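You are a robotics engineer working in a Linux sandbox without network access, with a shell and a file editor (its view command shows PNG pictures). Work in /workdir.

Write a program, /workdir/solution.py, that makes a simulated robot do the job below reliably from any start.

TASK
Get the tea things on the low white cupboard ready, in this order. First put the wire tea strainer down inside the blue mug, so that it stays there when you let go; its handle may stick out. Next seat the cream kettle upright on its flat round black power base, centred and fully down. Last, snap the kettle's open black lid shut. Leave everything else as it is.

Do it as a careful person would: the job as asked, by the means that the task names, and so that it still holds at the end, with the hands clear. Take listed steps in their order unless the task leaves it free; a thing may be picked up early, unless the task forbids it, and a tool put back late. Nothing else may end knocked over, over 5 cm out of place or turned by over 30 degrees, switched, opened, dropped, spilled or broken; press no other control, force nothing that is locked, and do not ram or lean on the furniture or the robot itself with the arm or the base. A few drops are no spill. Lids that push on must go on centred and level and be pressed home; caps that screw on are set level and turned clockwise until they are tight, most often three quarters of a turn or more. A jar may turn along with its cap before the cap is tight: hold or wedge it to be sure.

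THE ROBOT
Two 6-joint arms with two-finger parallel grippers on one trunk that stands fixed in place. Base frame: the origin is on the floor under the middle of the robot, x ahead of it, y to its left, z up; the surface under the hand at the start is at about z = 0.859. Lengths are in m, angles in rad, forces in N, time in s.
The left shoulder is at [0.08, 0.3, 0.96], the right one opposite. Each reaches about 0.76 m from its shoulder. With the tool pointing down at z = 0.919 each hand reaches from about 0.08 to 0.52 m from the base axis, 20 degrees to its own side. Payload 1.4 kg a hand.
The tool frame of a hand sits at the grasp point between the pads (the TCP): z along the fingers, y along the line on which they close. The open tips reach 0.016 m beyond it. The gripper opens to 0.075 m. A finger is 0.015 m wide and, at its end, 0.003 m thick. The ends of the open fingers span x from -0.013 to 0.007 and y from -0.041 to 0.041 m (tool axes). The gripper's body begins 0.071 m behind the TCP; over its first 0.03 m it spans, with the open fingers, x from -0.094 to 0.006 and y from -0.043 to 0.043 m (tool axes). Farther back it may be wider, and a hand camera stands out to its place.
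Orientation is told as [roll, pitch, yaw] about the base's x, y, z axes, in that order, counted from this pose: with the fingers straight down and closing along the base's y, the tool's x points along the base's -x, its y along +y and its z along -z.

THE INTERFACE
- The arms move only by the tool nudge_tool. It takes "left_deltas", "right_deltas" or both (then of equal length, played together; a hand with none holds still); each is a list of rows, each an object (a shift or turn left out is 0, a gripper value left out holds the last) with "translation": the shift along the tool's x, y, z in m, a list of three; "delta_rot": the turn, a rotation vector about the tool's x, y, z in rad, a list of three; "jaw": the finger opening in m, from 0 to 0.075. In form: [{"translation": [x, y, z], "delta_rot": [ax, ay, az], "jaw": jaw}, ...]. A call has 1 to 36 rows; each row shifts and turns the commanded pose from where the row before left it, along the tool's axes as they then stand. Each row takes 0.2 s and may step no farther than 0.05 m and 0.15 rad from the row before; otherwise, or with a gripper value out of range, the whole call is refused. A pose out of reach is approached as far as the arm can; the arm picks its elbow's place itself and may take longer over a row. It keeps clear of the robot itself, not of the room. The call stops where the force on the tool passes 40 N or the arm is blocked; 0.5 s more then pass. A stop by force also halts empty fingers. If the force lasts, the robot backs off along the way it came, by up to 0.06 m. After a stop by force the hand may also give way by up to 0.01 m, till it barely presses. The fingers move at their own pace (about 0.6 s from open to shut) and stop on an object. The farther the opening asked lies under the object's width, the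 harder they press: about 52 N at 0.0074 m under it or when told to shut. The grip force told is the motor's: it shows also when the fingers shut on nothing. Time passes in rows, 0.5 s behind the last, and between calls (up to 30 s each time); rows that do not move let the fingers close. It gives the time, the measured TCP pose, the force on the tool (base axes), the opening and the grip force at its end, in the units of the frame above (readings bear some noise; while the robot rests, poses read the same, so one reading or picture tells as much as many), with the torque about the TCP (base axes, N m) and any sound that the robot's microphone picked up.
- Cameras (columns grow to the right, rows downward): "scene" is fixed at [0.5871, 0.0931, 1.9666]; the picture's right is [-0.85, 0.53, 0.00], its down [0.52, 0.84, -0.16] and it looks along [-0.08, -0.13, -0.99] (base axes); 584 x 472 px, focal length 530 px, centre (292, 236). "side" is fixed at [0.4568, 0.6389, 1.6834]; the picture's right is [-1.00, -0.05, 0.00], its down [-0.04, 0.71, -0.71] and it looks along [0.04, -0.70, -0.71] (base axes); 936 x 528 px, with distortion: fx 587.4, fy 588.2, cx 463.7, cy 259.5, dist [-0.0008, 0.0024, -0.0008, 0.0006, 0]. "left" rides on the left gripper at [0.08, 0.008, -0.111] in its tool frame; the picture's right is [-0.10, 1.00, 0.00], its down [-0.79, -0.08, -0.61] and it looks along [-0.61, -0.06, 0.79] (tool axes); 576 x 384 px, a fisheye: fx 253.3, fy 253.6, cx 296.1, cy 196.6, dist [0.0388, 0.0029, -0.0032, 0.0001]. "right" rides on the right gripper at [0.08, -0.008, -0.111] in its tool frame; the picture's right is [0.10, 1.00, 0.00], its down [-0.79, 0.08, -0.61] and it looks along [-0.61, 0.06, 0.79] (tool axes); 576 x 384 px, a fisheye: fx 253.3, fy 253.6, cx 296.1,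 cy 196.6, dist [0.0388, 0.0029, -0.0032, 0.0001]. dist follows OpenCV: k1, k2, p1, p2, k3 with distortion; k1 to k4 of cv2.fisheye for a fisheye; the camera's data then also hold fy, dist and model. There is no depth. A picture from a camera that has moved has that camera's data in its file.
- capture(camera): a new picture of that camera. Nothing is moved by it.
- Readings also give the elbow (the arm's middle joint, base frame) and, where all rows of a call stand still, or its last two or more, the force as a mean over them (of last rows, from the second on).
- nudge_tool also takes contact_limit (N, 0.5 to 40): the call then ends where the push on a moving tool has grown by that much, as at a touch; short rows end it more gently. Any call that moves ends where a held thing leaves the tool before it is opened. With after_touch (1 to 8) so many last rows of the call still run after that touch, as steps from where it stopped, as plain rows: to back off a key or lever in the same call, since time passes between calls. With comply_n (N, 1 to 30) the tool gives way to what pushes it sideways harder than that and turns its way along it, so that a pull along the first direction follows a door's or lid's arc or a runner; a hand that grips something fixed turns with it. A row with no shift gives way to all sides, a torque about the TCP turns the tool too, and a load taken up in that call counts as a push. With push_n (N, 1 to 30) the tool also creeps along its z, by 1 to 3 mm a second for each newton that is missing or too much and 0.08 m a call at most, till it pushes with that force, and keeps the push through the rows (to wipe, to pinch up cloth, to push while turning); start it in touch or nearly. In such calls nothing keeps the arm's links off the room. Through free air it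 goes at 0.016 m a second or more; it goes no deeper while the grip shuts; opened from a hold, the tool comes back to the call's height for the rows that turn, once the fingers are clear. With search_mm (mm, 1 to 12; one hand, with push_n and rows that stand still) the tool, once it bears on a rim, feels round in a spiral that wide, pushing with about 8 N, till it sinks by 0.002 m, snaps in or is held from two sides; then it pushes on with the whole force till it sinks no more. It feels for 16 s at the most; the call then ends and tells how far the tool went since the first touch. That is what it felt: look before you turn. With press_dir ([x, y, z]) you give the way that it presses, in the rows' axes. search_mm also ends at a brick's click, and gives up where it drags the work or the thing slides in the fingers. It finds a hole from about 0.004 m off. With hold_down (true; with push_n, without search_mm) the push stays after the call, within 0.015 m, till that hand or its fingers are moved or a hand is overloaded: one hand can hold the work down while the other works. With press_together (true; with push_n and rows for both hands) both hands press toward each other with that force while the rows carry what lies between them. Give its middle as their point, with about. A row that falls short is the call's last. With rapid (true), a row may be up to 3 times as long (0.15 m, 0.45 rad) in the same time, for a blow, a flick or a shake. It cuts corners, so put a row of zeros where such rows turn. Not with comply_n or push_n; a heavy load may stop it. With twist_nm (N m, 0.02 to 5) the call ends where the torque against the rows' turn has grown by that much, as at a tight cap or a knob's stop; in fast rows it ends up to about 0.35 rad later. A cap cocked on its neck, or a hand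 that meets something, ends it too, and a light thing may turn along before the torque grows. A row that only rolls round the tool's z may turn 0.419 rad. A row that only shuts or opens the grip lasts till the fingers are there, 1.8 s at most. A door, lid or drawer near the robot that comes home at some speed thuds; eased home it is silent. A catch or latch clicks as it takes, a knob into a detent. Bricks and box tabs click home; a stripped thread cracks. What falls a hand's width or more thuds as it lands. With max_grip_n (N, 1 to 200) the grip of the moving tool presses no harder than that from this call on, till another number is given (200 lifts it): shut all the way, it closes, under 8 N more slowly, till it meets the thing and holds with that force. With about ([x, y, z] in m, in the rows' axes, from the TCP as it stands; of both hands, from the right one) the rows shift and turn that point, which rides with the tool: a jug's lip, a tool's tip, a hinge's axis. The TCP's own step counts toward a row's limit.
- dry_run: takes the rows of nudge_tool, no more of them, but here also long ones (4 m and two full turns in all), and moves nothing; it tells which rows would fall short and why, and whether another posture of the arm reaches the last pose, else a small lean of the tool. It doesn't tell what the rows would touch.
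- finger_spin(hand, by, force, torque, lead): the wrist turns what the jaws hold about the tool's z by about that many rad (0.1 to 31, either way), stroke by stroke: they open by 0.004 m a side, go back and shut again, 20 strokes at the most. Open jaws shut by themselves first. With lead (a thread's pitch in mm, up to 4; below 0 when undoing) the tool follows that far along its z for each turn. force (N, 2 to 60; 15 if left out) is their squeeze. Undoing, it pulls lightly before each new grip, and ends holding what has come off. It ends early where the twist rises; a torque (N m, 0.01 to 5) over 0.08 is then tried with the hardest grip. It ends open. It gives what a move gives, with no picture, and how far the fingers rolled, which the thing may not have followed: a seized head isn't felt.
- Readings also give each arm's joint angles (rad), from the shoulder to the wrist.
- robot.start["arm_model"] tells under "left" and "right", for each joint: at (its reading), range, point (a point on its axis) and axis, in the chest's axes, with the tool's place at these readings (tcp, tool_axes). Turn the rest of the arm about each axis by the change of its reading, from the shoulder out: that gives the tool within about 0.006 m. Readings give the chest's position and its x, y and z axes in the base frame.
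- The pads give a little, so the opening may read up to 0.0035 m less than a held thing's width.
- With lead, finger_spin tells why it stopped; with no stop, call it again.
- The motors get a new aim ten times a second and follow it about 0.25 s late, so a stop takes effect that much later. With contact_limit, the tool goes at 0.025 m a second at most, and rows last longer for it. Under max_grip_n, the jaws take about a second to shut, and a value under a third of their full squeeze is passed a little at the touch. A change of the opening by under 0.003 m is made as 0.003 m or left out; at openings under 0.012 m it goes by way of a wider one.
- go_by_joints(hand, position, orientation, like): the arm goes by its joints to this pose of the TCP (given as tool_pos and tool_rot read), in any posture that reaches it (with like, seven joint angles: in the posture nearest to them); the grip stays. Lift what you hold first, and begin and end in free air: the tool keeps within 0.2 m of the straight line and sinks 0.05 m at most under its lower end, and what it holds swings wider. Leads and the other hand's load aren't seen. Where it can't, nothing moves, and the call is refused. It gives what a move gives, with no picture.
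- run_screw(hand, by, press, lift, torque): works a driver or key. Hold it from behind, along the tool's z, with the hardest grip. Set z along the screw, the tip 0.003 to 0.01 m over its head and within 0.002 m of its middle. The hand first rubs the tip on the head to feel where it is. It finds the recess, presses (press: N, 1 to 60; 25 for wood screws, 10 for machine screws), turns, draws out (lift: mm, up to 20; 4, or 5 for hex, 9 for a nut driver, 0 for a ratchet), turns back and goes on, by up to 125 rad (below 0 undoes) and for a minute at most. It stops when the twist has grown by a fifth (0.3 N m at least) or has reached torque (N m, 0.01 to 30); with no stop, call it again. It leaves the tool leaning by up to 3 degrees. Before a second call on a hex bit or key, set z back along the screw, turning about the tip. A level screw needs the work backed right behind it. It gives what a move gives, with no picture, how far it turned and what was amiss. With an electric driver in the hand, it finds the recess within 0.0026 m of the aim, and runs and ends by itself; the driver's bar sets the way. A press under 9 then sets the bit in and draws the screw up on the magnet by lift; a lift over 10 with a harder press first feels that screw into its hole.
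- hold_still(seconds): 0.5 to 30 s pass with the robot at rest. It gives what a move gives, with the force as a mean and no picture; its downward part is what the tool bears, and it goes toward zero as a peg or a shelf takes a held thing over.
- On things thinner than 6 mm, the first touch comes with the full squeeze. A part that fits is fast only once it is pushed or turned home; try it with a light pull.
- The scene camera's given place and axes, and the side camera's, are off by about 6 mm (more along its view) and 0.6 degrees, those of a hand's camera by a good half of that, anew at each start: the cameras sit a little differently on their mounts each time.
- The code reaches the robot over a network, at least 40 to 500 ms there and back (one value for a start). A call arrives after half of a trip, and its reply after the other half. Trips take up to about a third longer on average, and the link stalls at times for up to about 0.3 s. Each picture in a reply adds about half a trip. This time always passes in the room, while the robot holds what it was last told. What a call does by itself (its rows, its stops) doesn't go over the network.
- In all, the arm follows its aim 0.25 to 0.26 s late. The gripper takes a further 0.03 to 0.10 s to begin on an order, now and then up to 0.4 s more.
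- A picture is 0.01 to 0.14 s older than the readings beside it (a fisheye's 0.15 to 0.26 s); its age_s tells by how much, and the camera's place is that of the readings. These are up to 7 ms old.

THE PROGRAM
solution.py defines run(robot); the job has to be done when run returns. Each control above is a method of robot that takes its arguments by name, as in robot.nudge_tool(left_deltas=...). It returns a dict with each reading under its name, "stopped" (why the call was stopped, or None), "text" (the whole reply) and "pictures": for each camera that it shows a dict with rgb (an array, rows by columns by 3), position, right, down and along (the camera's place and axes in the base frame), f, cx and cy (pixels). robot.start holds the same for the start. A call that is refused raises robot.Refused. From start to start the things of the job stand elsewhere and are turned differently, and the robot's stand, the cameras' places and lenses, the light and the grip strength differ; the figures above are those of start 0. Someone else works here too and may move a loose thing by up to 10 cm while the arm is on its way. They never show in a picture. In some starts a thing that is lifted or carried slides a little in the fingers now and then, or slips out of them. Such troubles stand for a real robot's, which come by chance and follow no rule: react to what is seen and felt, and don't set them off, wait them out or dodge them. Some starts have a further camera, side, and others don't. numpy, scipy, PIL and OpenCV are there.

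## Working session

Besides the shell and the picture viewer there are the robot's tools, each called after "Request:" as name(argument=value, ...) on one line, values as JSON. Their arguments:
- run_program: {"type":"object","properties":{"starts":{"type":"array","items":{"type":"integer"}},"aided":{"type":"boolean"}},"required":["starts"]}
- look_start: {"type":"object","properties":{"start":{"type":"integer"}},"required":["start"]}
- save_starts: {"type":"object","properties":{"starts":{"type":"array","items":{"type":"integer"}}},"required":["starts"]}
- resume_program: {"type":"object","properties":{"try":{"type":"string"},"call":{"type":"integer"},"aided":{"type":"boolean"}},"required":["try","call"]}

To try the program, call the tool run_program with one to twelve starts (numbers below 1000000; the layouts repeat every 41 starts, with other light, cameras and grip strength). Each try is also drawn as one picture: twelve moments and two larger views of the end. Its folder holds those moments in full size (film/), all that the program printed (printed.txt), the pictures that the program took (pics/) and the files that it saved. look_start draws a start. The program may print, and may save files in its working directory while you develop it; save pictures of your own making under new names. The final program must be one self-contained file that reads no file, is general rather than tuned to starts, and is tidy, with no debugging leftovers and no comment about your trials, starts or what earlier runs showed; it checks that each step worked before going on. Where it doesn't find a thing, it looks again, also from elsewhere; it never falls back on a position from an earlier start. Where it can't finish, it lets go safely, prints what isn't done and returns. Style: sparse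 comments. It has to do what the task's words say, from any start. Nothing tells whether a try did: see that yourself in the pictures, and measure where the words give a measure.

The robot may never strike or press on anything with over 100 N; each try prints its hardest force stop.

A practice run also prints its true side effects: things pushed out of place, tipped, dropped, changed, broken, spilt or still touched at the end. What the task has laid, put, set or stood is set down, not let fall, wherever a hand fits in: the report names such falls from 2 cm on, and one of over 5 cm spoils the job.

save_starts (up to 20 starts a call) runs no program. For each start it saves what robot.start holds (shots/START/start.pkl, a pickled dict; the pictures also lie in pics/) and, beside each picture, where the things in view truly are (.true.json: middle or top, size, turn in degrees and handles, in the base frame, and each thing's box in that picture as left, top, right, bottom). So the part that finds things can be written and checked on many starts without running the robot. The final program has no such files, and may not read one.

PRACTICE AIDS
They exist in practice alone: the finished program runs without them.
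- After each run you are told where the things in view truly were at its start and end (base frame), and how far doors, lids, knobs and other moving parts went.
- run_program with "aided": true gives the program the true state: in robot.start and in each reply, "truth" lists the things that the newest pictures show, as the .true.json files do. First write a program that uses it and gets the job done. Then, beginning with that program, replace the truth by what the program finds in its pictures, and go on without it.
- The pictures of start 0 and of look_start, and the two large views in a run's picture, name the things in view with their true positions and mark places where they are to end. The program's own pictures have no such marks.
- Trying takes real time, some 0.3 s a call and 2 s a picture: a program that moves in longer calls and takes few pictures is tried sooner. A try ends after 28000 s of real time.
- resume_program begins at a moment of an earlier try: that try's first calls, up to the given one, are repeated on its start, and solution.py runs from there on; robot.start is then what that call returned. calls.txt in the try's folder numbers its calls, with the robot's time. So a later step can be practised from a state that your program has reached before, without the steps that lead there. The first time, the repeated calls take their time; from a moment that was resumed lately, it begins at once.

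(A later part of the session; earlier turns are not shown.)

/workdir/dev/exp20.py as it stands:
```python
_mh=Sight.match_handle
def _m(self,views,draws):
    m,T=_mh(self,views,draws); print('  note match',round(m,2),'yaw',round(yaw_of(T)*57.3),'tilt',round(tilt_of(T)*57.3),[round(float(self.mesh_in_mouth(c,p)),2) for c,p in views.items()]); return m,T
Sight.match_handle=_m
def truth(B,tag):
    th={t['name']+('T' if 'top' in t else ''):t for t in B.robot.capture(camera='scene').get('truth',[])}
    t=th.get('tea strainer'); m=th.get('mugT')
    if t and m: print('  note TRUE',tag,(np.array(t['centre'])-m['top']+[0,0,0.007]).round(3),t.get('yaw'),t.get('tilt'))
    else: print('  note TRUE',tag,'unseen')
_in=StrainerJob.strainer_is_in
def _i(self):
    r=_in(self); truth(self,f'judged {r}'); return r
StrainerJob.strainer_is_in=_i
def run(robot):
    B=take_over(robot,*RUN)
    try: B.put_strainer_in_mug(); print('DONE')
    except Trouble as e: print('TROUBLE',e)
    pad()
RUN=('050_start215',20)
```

```bash
cd /workdir; cat dev/vs.py; ls runs/067_start256 | head -30; python dev/vs.py 067_start256 6 7 8 9 10 11
```

```text
import sys,glob,cv2,numpy as np
d=sorted(glob.glob('/workdir/runs/'+sys.argv[1]+'*'),key=len)[0]; fs=sorted(glob.glob(d+'/v*.jpg'),key=lambda f:int(f.split('/v')[-1][:-4]))
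if len(sys.argv)>2: fs=[f'{d}/v{int(k):02d}.jpg' for k in sys.argv[2:]]
ims=[cv2.imread(f) for f in fs]; ims=[cv2.resize(i,(int(i.shape[1]*384/i.shape[0]),384),interpolation=cv2.INTER_AREA) if i.shape[0]!=384 else i for i in ims]
nc=3 if len(ims)>4 else 2; H=384;W=max(i.shape[1] for i in ims); M=np.zeros((-(-len(ims)//nc)*H,nc*W,3),'u1')
for k,i in enumerate(ims): M[k//nc*H:k//nc*H+i.shape[0],k%nc*W:k%nc*W+i.shape[1]]=i
cv2.imwrite('/tmp/m1.png',M)
calls.txt
film
film.png
p01.pkl
p02.pkl
p03.pkl
p04.pkl
p05.pkl
p06.pkl
p07.pkl
p08.pkl
p09.pkl
p10.pkl
p11.pkl
p12.pkl
p13.pkl
p14.pkl
p15.pkl
p16.pkl
p17.pkl
p18.pkl
p19.pkl
p20.pkl
p21.pkl
p22.pkl
p23.pkl
p24.pkl
p25.pkl
p26.pkl
p27.pkl
```

View /tmp/m1.png

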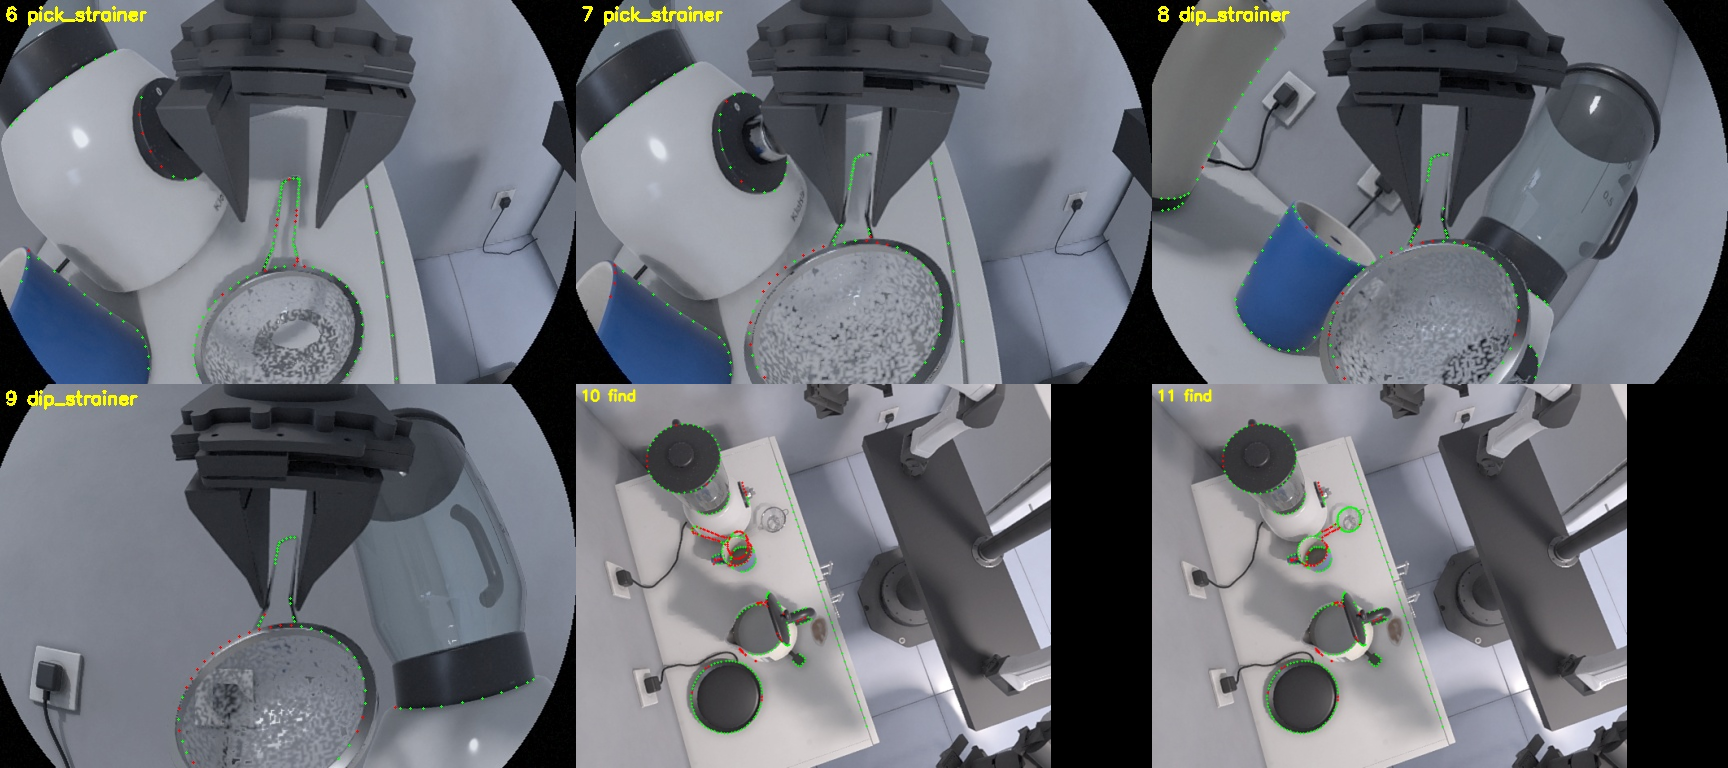

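```bash
cd /workdir; cat runs/067_start256/calls.txt | cut -c1-220 | sed -n 1,110p
```

```text
1 0.2 s capture
2 12.0 s nudge_tool
3 14.2 s nudge_tool
4 15.6 s nudge_tool
5 17.8 s nudge_tool
6 18.1 s capture
7 23.6 s nudge_tool
8 24.8 s hold_still
9 25.1 s capture
10 27.5 s nudge_tool
11 28.5 s nudge_tool
12 29.4 s nudge_tool
13 30.4 s nudge_tool
14 31.7 s hold_still
15 31.9 s capture
16 34.3 s nudge_tool
17 35.3 s nudge_tool
18 36.6 s nudge_tool
19 37.7 s nudge_tool
20 38.7 s nudge_tool
21 39.8 s nudge_tool
22 41.4 s nudge_tool
23 42.6 s hold_still
24 42.9 s capture
25 53.8 s nudge_tool
26 55.0 s hold_still
27 55.3 s capture
28 61.7 s nudge_tool
29 63.0 s hold_still
30 63.2 s capture
31 66.1 s nudge_tool
32 67.1 s nudge_tool
33 68.1 s nudge_tool
34 69.5 s nudge_tool
35 70.5 s nudge_tool
36 71.7 s nudge_tool
37 75.7 s nudge_tool
38 76.6 s nudge_tool
39 77.8 s nudge_tool
40 80.2 s nudge_tool
41 81.3 s nudge_tool
42 82.6 s nudge_tool
43 87.3 s nudge_tool
44 87.6 s capture
45 101.6 s capture
46 107.3 s nudge_tool
47 108.7 s hold_still
48 108.9 s capture
49 112.0 s nudge_tool
50 113.3 s hold_still
51 113.5 s capture
52 116.1 s nudge_tool
53 117.4 s hold_still
54 117.7 s capture
55 119.9 s nudge_tool
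56 120.9 s nudge_tool
57 122.3 s nudge_tool
58 124.0 s nudge_tool
59 131.3 s nudge_tool
60 133.1 s nudge_tool
61 134.1 s nudge_tool
62 135.7 s nudge_tool
63 137.7 s nudge_tool
64 142.4 s nudge_tool
65 142.7 s capture
66 144.3 s capture
67 162.4 s nudge_tool
68 163.7 s hold_still
69 163.9 s capture
70 166.6 s nudge_tool
71 167.9 s hold_still
72 168.1 s capture
73 170.6 s nudge_tool
74 171.6 s nudge_tool
75 172.5 s nudge_tool
76 173.8 s hold_still
77 174.0 s capture
78 176.4 s nudge_tool
79 177.4 s nudge_tool
80 178.4 s nudge_tool
81 179.5 s nudge_tool
82 180.6 s nudge_tool
83 181.6 s nudge_tool
84 182.8 s nudge_tool
85 184.5 s nudge_tool
86 185.8 s hold_still
87 186.1 s capture
88 195.2 s nudge_tool
89 196.4 s hold_still
90 196.7 s capture
91 205.1 s nudge_tool
92 206.4 s hold_still
93 206.7 s capture
94 209.5 s nudge_tool
95 210.6 s nudge_tool
96 211.5 s nudge_tool
97 212.5 s nudge_tool
98 214.1 s nudge_tool
99 215.2 s nudge_tool
100 216.2 s nudge_tool
101 220.1 s nudge_tool
102 221.2 s nudge_tool
103 222.6 s nudge_tool
104 226.4 s nudge_tool
105 227.3 s nudge_tool
106 228.8 s nudge_tool
107 231.5 s nudge_tool
108 232.7 s nudge_tool
109 233.8 s nudge_tool
110 238.9 s nudge_tool
```

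```bash
cd /workdir; python dev/vs.py 067_start256 21 22 23 24 25 26; ls runs/067_start256/film; cat src/f_body.py
```

```text
00_0s.png
01_41s.png
02_87s.png
03_143s.png
04_233s.png
05_272s.png
06_342s.png
07_373s.png
08_403s.png
09_434s.png
10_464s.png
11_480s.png
# ---------------------------------------------------------------- moving

STIFFNESS = np.array([80.0, 80.0, 80.0, 10.0, 10.0, 10.0])
SLACK = np.array([0.0025, 0.007, 0.006, 0.005, 0.005, 0.005])
SLACK_PER_NEWTON = np.array([0.0001, 0.0011, 0.0005, 0.0007, 0.0, 0.0])
FLEX_PER_NEWTON = np.array([0.0, 0.0004, 0.0007, 0.0009, 0.0, 0.0])  # The readings don't show this.
HOME = {hand: pose([0.3, 0.42 * side, 1.12], tool_axes(0.3 * side, 0.9)) for hand, side in SIDE.items()}


class Trouble(Exception):
    pass


class Lost(Trouble):
    """Something isn't as expected, and a new look may put that right."""


def other(hand):
    return "left" if hand == "right" else "right"


def sag(hand, q, point):
    """How far each joint gives for a newton that hangs at a point of the tool."""
    heights = spot(forward(hand, q[..., None, :] + 1e-4 * np.eye(7, 6))[0], point)[..., 2]
    return (heights[..., :6] - heights[..., 6:]) / 1e-4 / STIFFNESS


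class Arms:
    """Moves the arms to true poses, allowing for the offsets, the sag and the friction of the joints."""

    def __init__(self, robot):
        self.robot, self.sight, self.room = robot, Sight(), Room()
        self.rng = np.random.default_rng(1)
        self.aim = {hand: read_pose(robot.start, hand) for hand in SIDE}
        self.way = {hand: np.zeros(6) for hand in SIDE}
        self.load = dict.fromkeys(SIDE)
        self.clicks = 0
        self.take(robot.start)

    def take(self, reply):
        self.reply = reply
        self.clicks += "heard: click" in reply.get("text", "")
        self.sight.read(reply)

    def tool(self, hand):
        return self.sight.tool(hand)

    def lag(self, hand):
        return inverse(hand, self.aim[hand])[0] - self.sight.joints[hand]

    def command(self, hand, q):
        """Sets the joints' aim outright. Unlike rows, this allows the wide lag of a loaded arm."""
        T = forward(hand, np.clip(q, Q_LOW + 0.005, Q_HIGH - 0.005))[0]
        angles = Rotation.from_matrix(T[:3, :3] @ FINGERS_DOWN).as_euler("xyz")
        self.take(self.robot.go_by_joints(hand=hand, position=T[:3, 3].tolist(), orientation=angles.tolist(),
                                          like=list(self.reply[hand + "_joint angles"])))
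        self.aim[hand], self.way[hand] = T, np.zeros(6)
        return self.reply["stopped"]

    def follow(self, hand, postures, jaw=None, step=0.03, angle=0.1, **options):
        """Goes through the postures; tells why it stopped early, if it did."""
        sight = self.sight
        before = q = sight.joints[hand]
        way = self.way[hand]
        lag = np.clip(self.lag(hand) - SLACK * way, -0.03, 0.03)
        aims = []
        for wanted in postures - sight.value[hand + " joints"]:
            way = np.where(np.abs(wanted - q) > 7e-4, np.sign(wanted - q), way)
            aims.append(np.clip(wanted + lag + SLACK * way, Q_LOW, Q_HIGH))
            q = wanted
        poses, path = forward(hand, np.array(aims))[0], [self.aim[hand]]
        for i, T in enumerate(poses):
            if i + 1 == len(poses) or len(between(path[-1], poses[i + 1], step, angle)) > 1:
                path += list(between(path[-1], T, step, angle))
        rows = rows_along(path[0], path[1:])
        if jaw is not None:
            rows[0]["jaw"] = jaw
        for i in range(0, len(rows), 36):
            self.take(self.robot.nudge_tool(**{hand + "_deltas": rows[i:i + 36]}, **options))
            stopped = self.reply["stopped"] or ("out of reach" in self.reply["text"] and "out of reach")
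            if stopped:
                self.command(hand, sight.joints[hand])
                return stopped
        stuck = (np.abs(sight.joints[hand] - before) < 4e-4) & (np.abs(q - before) > 7e-4)
        self.aim[hand], self.way[hand] = path[-1], np.where(stuck, 0.4 * way, way)
        return None

    def slide(self, hand, *poses, step=0.015, angle=0.06, **options):
        poses = [self.tool(hand), *poses]
        postures, margin = inverse(hand, np.concatenate([between(A, B, 0.01, 0.05) for A, B in zip(poses, poses[1:])]))
        if margin.min() < -0.1:
            raise Lost(f"the {hand} hand can't go straight to {poses[-1][:3, 3].round(3)}")
        return self.follow(hand, postures, step=step, angle=angle, **options)

    def settle(self, hand, T, within=0.001, point=(0, 0, 0), tries=4):
        """Goes until a point that rides with the tool is where the pose T puts it; tells how far it is off."""
        for attempt in range(tries + 1):
            now = self.tool(hand)
            miss = np.linalg.norm(spot(now, point) - spot(T, point))
            there = miss < within and np.linalg.norm(pose_change(now, T)[3:]) < 0.01 + 4 * within
            if there or attempt == tries or self.slide(hand, T):
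                return miss

    def grip(self, hand, jaw):
        self.take(self.robot.nudge_tool(**{hand + "_deltas": [{"jaw": jaw}]}))

    def furnish(self, hand):
        """Brings the room up to date for moves of this hand."""
        sight, room = self.sight, self.room
        room.things = {name: sight.where(name) for name in THINGS if name in sight.value and sight.holder.get(name) != hand}
        if "blender" in room.things:
            room.front, room.wall = room.things["blender"][0, 3] + np.array([CUPBOARD_FRONT, CUPBOARD_BACK])
        room.bars = []
        return room

    def ease(self, hand, poses, jaw, room_wanted=0.02, **contacts):
        """For many tool poses: 1 with room to spare round the arm and in its joints, 0 with none."""
        q, margin = inverse(hand, poses)
        offset = self.sight.value[hand + " joints"]
        margin = np.minimum(margin + 0.05, np.minimum(q - offset - Q_LOW, Q_HIGH - q + offset).min(-1))
        result = np.minimum(np.minimum(margin / 0.2, (q[..., 2] - offset[2] - Q_LOW[2]) / 0.4), 1)
        reached = result > 0
        gap = self.room.gaps(hand, q[reached], jaw, **contacts).min(-1)
        result[reached] = np.minimum(result[reached], gap / room_wanted)
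        return result

    def least_ease(self, merit, hand, stages, *limits, **contacts):
        """Lowers each merit to the ease of its poses at these later stages."""
        for poses in stages:
            merit[merit > 0] = np.minimum(merit[merit > 0], self.ease(hand, poses[merit > 0], *limits, **contacts))
        return merit

    def travel(self, hand, T, jaw=None, want=0.03, step=0.04, angle=0.13):
        room, width = self.furnish(hand), max(self.sight.jaw[hand], jaw or 0)
        tool, (shoulder, elbow, knuckle, wrist, _) = forward(other(hand), self.sight.posture(other(hand)))
        room.bars = [(shoulder, elbow, 0.05), (elbow, knuckle, 0.05), (wrist, tool[:3, 3], 0.1)]
        goal, margin = inverse(hand, T)
        for room_wanted in (want, 0.5 * want) if margin > -0.05 else ():
            path = find_way(lambda q: room.gaps(hand, q, width, self.load[hand]),
                            self.sight.posture(hand), goal, self.rng, room_wanted)
            if path is not None:
                stopped = self.follow(hand, path, jaw, step, angle)
                if stopped:
                    raise Lost(f"the {hand} hand was stopped: {stopped}")
                return
        raise Lost(f"no free way for the {hand} hand")

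    def go_home(self, hand):
        if np.linalg.norm(pose_change(self.tool(hand), HOME[hand])[:3]) > 0.04:
            self.travel(hand, HOME[hand])
```

View /tmp/m1.png

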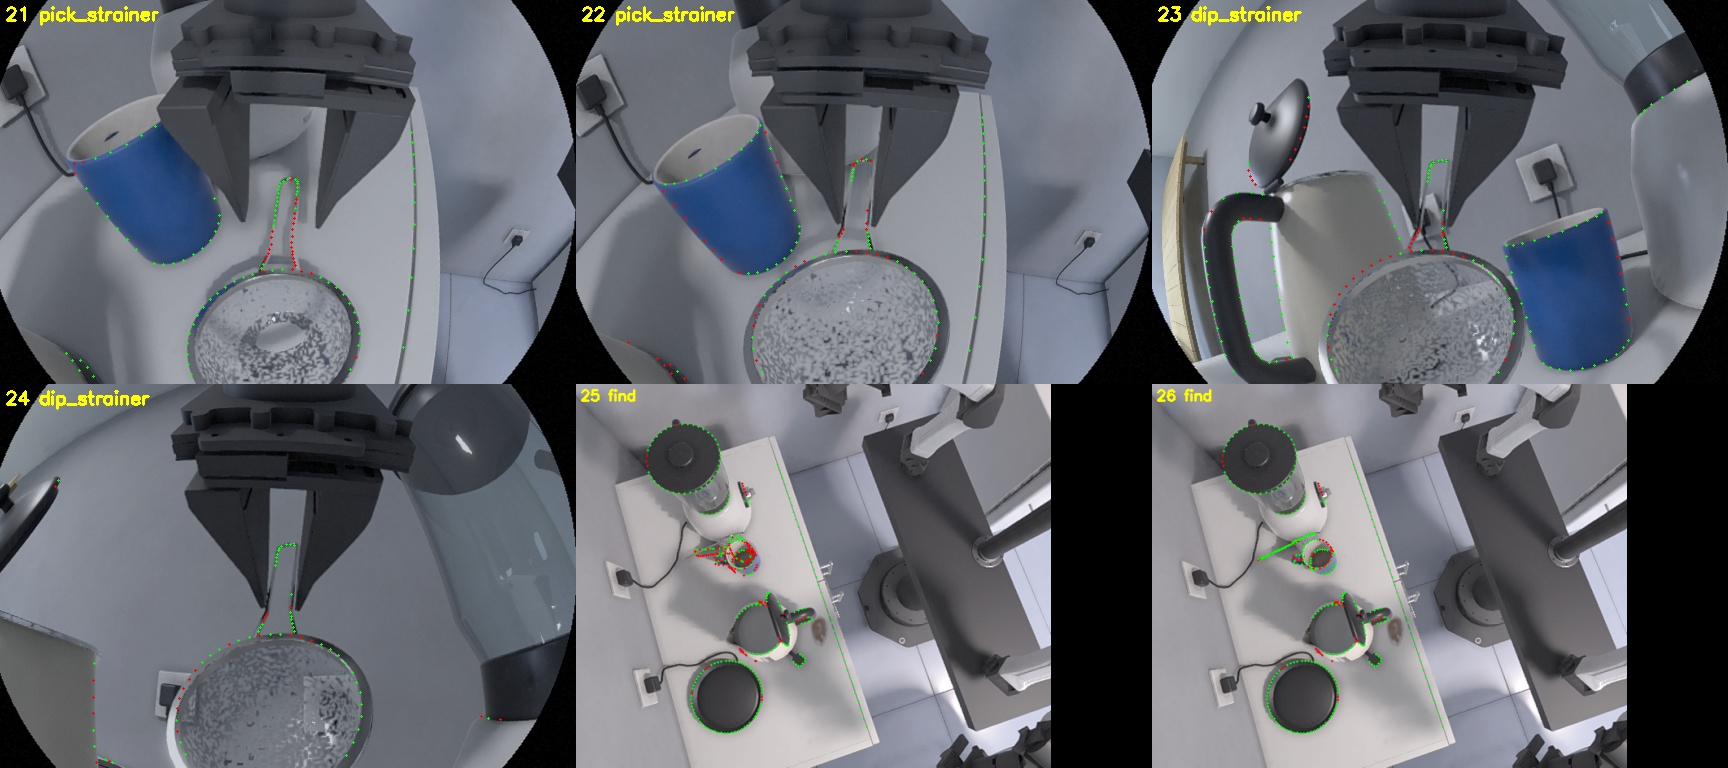

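View /workdir/runs/067_start256/film.png

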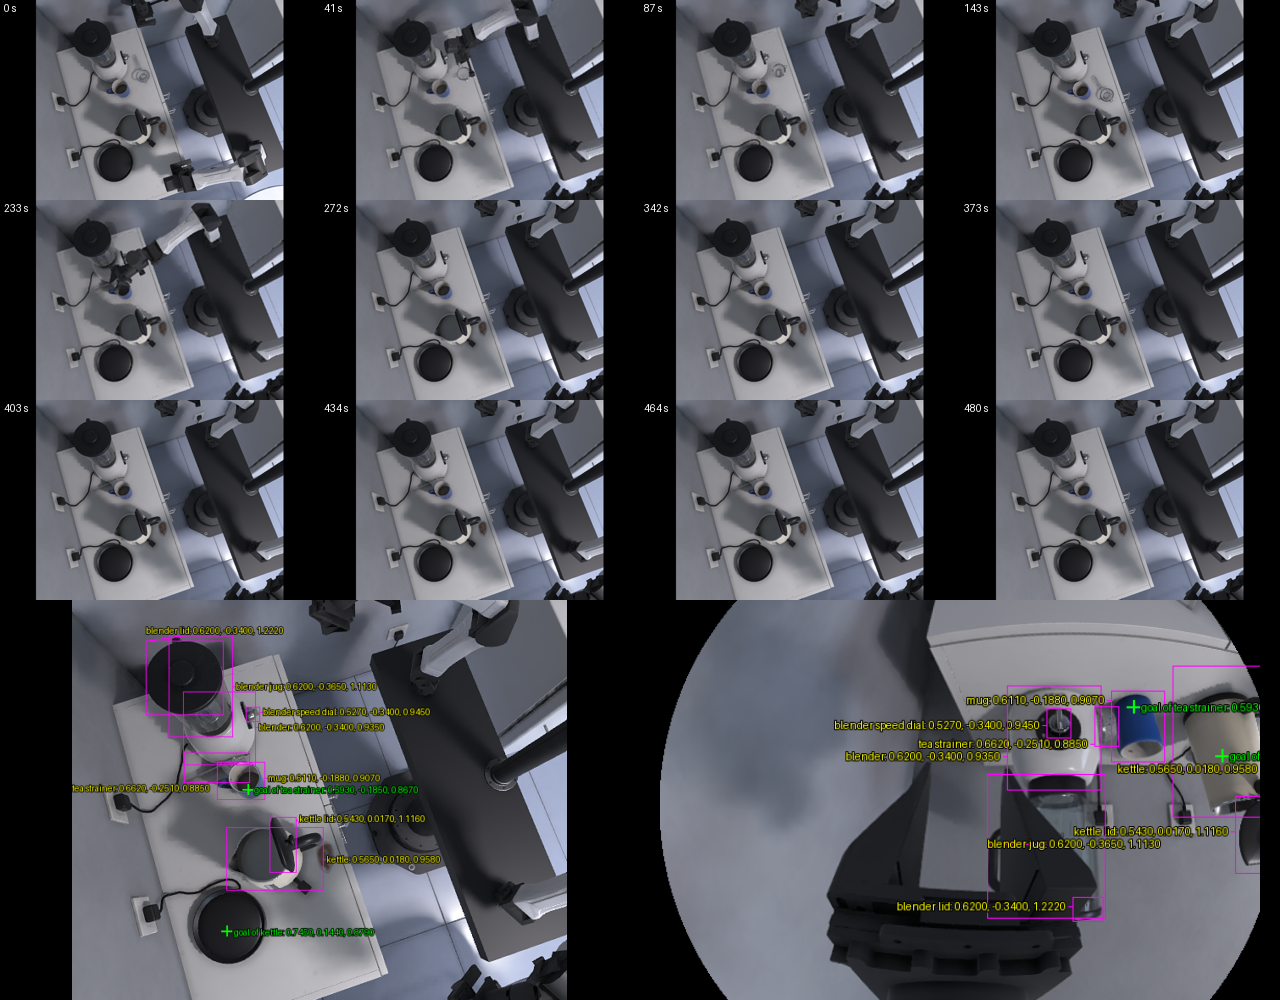

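```bash
cd /workdir; cat dev/devlib.py; cat dev/load.py; cat dev/exp11.py; cat dev/exp22.py
```

```text
import pickle,sys,time
sys.path.insert(0,'/workdir/dev')
from common import things_to_truth
np.set_printoptions(precision=3,suppress=True,linewidth=200)
COUNT=[0]; LOG=[]
def draw(sight,camera,pic,tag=''):
    im=(255*(pic.data['rgb']/255.)**0.7).astype('u1'); poses=sight.now(camera,pic)
    for n in THINGS:
        if n not in poses: continue
        t=sight.in_view(pic,poses,n)[0]
        if len(t)<2: continue
        uv,nn=pic.project(np.linalg.inv(poses['camera'])@poses[n],t); d,q=pic.nearest_edges(uv,nn,t[:,9],2)
        for u,dd,qq in zip(uv,d,q): cv2.circle(im,tuple(np.round(u).astype(int)),1,(0,255,0) if qq>0.3 and abs(dd)<1.3 else (255,0,0),-1)
    im=im[::-1,::-1].copy() if pic.fisheye else im
    cv2.putText(im,f'{COUNT[0]} {tag}',(5,20),0,0.6,(255,255,0),2); cv2.imwrite(f'v{COUNT[0]:02d}.jpg',im[...,::-1])
def caller():
    f=sys._getframe(2)
    while f.f_code.co_name in ('look','take_in','check_strainer','check_kettle','_ti','seek','check_'): f=f.f_back
    return f.f_code.co_name
def seat(B):
    if 'kettle' in B.sight.value and 'base' in B.sight.value and hasattr(B,'seating'):
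        o,a,l=B.seating()
        if o<0.02: return [f'seat {o*1e3:.1f} {a*1e3:.1f} {l*57.3:.1f}']
    return []
_take_in=Watcher.take_in
def _ti(self,camera,pic):
    pre=(self.sight.state(),dict(self.sight.holder),dict(self.sight.joints),dict(self.sight.jaw),self.sight.lid,set(self.doubted))
    _take_in(self,camera,pic); COUNT[0]+=1; tag=caller(); draw(self.sight,camera,pic,tag)
    pickle.dump((camera,pic.data,pre),open(f'p{COUNT[0]:02d}.pkl','wb'))
    if not(camera=='scene' and tag=='carry' and not self.doubted) and tag!='get_ready' or (self.doubted and COUNT[0]>1): print(COUNT[0],f"t{self.reply['t']:.0f}",camera[0],tag[:14],' '.join(f'{n[:2]}{g*100:.0f}/{s*10:.0f}' for n,(g,s) in self.verdict.items() if s>0.05 and (g<AGREES[n]+0.12 or n in self.sight.holder or (n=='base' and s<0.6))),*(['DOUBT',*self.doubted] if self.doubted else []),*[f'j{self.sight.jaw[h]*1e3:.1f} in{(self.sight.value[n][:3,3]*1e3).round().astype(int)}'+(f' z{(self.sight.where(n)[2,3]-TABLE)*1e3:.0f} W{self.weight:.1f}' if n=='kettle' else '') for n,h in self.sight.holder.items()],*seat(self))
Watcher.take_in=_ti
def tell(B,*names,camera='scene'):
    for t in B.robot.capture(camera=camera).get('truth',[]):
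        if t['name'] in names and 'top' not in t: print('   TRUE',t['name'],t.get('centre'),'yaw',t.get('yaw'),'tilt',t.get('tilt'),t.get('foot_top_z'),t.get('now') or '')
_take=Arms.take
def _tk(self,r):
    _take(self,r)
    extra=[l for l in r.get('text','').split('\n') if l and not l.startswith(('t:','left_','right_','chest','truth','stops so far','left joints','right joints','taken'))]
    if r.get('stopped') or extra: print('  !!',(' | '.join(extra) or r.get('stopped'))[:110 if 'out of reach' not in r.get('text','') else 400],*([self.reply[h+'_joint angles'] for h in SIDE] if 'out of reach' in r.get('text','') else []))
Arms.take=_tk
def pad(): print(' '*3000+'.')

def resume(cls,robot,run):
    st,aim,way,fitted,joints=pickle.load(open(f'/workdir/runs/{run}/state.pkl','rb'))[:5]
    r=dict(robot.start); 
    class R:
        Refused=robot.Refused
        def __getattr__(s,k): return getattr(robot,k)
    R.start=robot.hold_still(seconds=0.5); B=cls(R()); B.sight.restore(st); B.aim,B.way,B.fitted=aim,way,fitted
    B.doubted=set(); B.handled={'kettle'}; return B
def lid_truth(B):
    th=B.robot.capture(camera='scene').get('truth',[])
    return [(t.get('now') if t['name']!='kettle' else (t['centre'],t['yaw'],t['tilt'])) for t in th if t['name'] in('kettle lid','kettle')]

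_pick=StrainerJob.pick_strainer
def _pk(self,hand,way): print('   pinch',hand,*([] if way[0] is HANDLE else ['part',way[0][:2,3]]),np.round(way[1:],2)); return _pick(self,hand,way)
StrainerJob.pick_strainer=_pk
_cmd=Arms.command
def _cm(self,hand,q):
    r=_cmd(self,hand,q); f=sys._getframe(1)
    if f.f_code.co_name=='press_lid' and 'click' in self.reply['text']: print('   latch at',f.f_locals['force'],'reach',f.f_locals['reach'])
    return r
Arms.command=_cm
def take_over(robot,run,k,handled=('strainer',)):
    camera,data,pre=pickle.load(open(f'/workdir/runs/{run}/p{k:02d}.pkl','rb'))
    class R:
        Refused=robot.Refused
        def __getattr__(s,k): return getattr(robot,k)
    R.start=robot.hold_still(seconds=0.5); B=Job(R()); S=B.sight; S.restore(pre[0]); S.holder=pre[1]; S.lid=pre[4]; B.doubted=set(pre[5]); B.handled=set(handled)
    for h in SIDE: B.command(h,S.joints[h])
    return B
_put=Sight.put
def _p(s,name,T,*a):
    if sys._getframe(1).f_code.co_name=='size_up_base': print('  note flat',round(tilt_of(s.value['base'])*57.3,1))
    _put(s,name,T,*a)
Sight.put=_p
_sub=KettleJob.size_up_base
def _s(B):
    _sub(B)
    if B.fouled: print('  note fouled',round(tilt_of(B.sight.value['base'])*57.3,1),B.sight.value['base'][:3,3].round(3))
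KettleJob.size_up_base=_s
import sys,time; sys.path[:0]=['/workdir/dev']
from common import *
for _f in sorted(glob.glob('/workdir/src/[a-y]_*.py')): exec(compile(open(_f).read(),_f,'exec'))
def draw(sight,camera,pic,k=1.5,names=None):
    im=cv2.resize((255*(pic.data['rgb']/255.)**0.7).astype('u1'),None,fx=k,fy=k,interpolation=cv2.INTER_CUBIC); poses=sight.now(camera,pic)
    for n in names or THINGS:
        if n not in poses: continue
        t=sight.in_view(pic,poses,n)[0]
        if len(t)<2: continue
        uv,nn=pic.project(np.linalg.inv(poses['camera'])@poses[n],t); d,q=pic.nearest_edges(uv,nn,t[:,9],2)
        for u,dd,qq in zip(uv,d,q): cv2.circle(im,tuple(np.round((u+0.5)*k-0.5).astype(int)),1,(0,255,0) if qq>0.3 and abs(dd)<1.3 else (255,0,0),-1)
    return im[::-1,::-1].copy() if pic.fisheye else im
def sheet(ims,nc,out='/tmp/m1.png'):
    H=max(i.shape[0] for i in ims);W=max(i.shape[1] for i in ims); M=np.zeros((-(-len(ims)//nc)*H,nc*W,3),'u1')
    for k,i in enumerate(ims): M[k//nc*H:k//nc*H+i.shape[0],k%nc*W:k%nc*W+i.shape[1]]=i
    cv2.imwrite(out,M[...,::-1])
def true_pose(tr,n):
    T=standing(*tr[n]); return T@pose([0.045,0,0],np.eye(3))@LYING if n=='strainer' else T
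def replay(run,k):
    camera,data,pre=pickle.load(open(sorted(glob.glob(f'/workdir/runs/{run}*'),key=len)[0]+f'/p{k:02d}.pkl','rb'))
    S=Sight(); S.restore(pre[0]); S.holder,S.joints,S.jaw,S.lid=pre[1:5]; p=Picture(data); S.prepare(camera,p); S.doubted=pre[5]
    return S,camera,p
def rectify(S,camera,p,T,xs,ys,px=0.00025):
    X,Y=np.meshgrid(np.arange(*xs,px),np.arange(*ys,px)); P=np.stack([X,Y,0*X],-1).reshape(-1,3)
    uv=p.pixels(place(np.linalg.inv(S.now(camera,p)['camera'])@T,P)).reshape(X.shape+(2,)).astype('f4')
    return cv2.remap((255*(p.data['rgb']/255.)**0.7).astype('u1'),uv,None,cv2.INTER_CUBIC)
class Fake:
    def __init__(s,st): s.start=st
def rejob(run,k,cls=None):
    S,c,p=replay(run,k); S.update(c,p,[n for n in THINGS if n not in S.doubted]); B=(cls or Job)(Fake(load_start(0))); B.sight=S; B.doubted=set(); B.last[c]=p
    for n,h in S.holder.items(): B.load[h]=balls_in_tool(S.value[n],STRAINER_BALLS if n=='strainer' else KETTLE_BALLS)
    return B
def parts(B,hand,q,jaw,load=None):
    c,r=robot_balls(hand,q,jaw,load); allp=("kettle","kettle handle","kettle lid","mug","base","strainer","blender"); o={}
    g=B.room.distance(c,allp+('table',))-r; o['room']=(round(g.min(),3),int(g.argmin())); o['table']=round((c[:,2]-r-TABLE).min(),3)
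    for n in allp:
        T=B.room.things.get(n.split()[0])
        if T is not None:
            g=from_part(n,(c-T[:3,3])@T[:3,:3])-r
            if g.min()<0.03: o[n]=(round(g.min(),3),int(g.argmin()))
    return {k:(tuple(map(float,v)) if type(v)==tuple else float(v)) for k,v in o.items()}

for _n in ('put_strainer_in_mug','put_kettle_on_base','shut_lid'):
    def _wrap(f,n):
        def g(B):
            f(B); S=B.sight; pickle.dump((S.state(),B.aim,B.way,B.fitted,S.joints),open(f'state_{n[:5]}.pkl','wb')); print('==',n,f"t{B.reply['t']:.0f}")
        return g
    setattr(Job,_n,_wrap(getattr(Job,_n),_n))
_run=run
def run(robot):
    try: _run(robot)
    finally: pad()
exec(open('/workdir/dev/exp20.py').read().split('def run')[0])
_fs=StrainerJob.fetch_strainer; _N=[0]
def _f(self):
    _N[0]+=1
    if _N[0]>5: raise Trouble('enough')
    _fs(self)
StrainerJob.fetch_strainer=_f
_fi=Watcher.find; _M=[0]
def _fd(self,*n):
    try: _fi(self,*n)
    except Lost:
        _M[0]+=1
        if _M[0]>1: raise Trouble('not found twice')
        raise
Watcher.find=_fd
def run(robot):
    B=take_over(robot,*RUN); B.look('scene')
    try: B.put_strainer_in_mug(); print('DONE')
    except Trouble as e: print('TROUBLE',e)
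    pad()
RUN=('055_start18',15)
```

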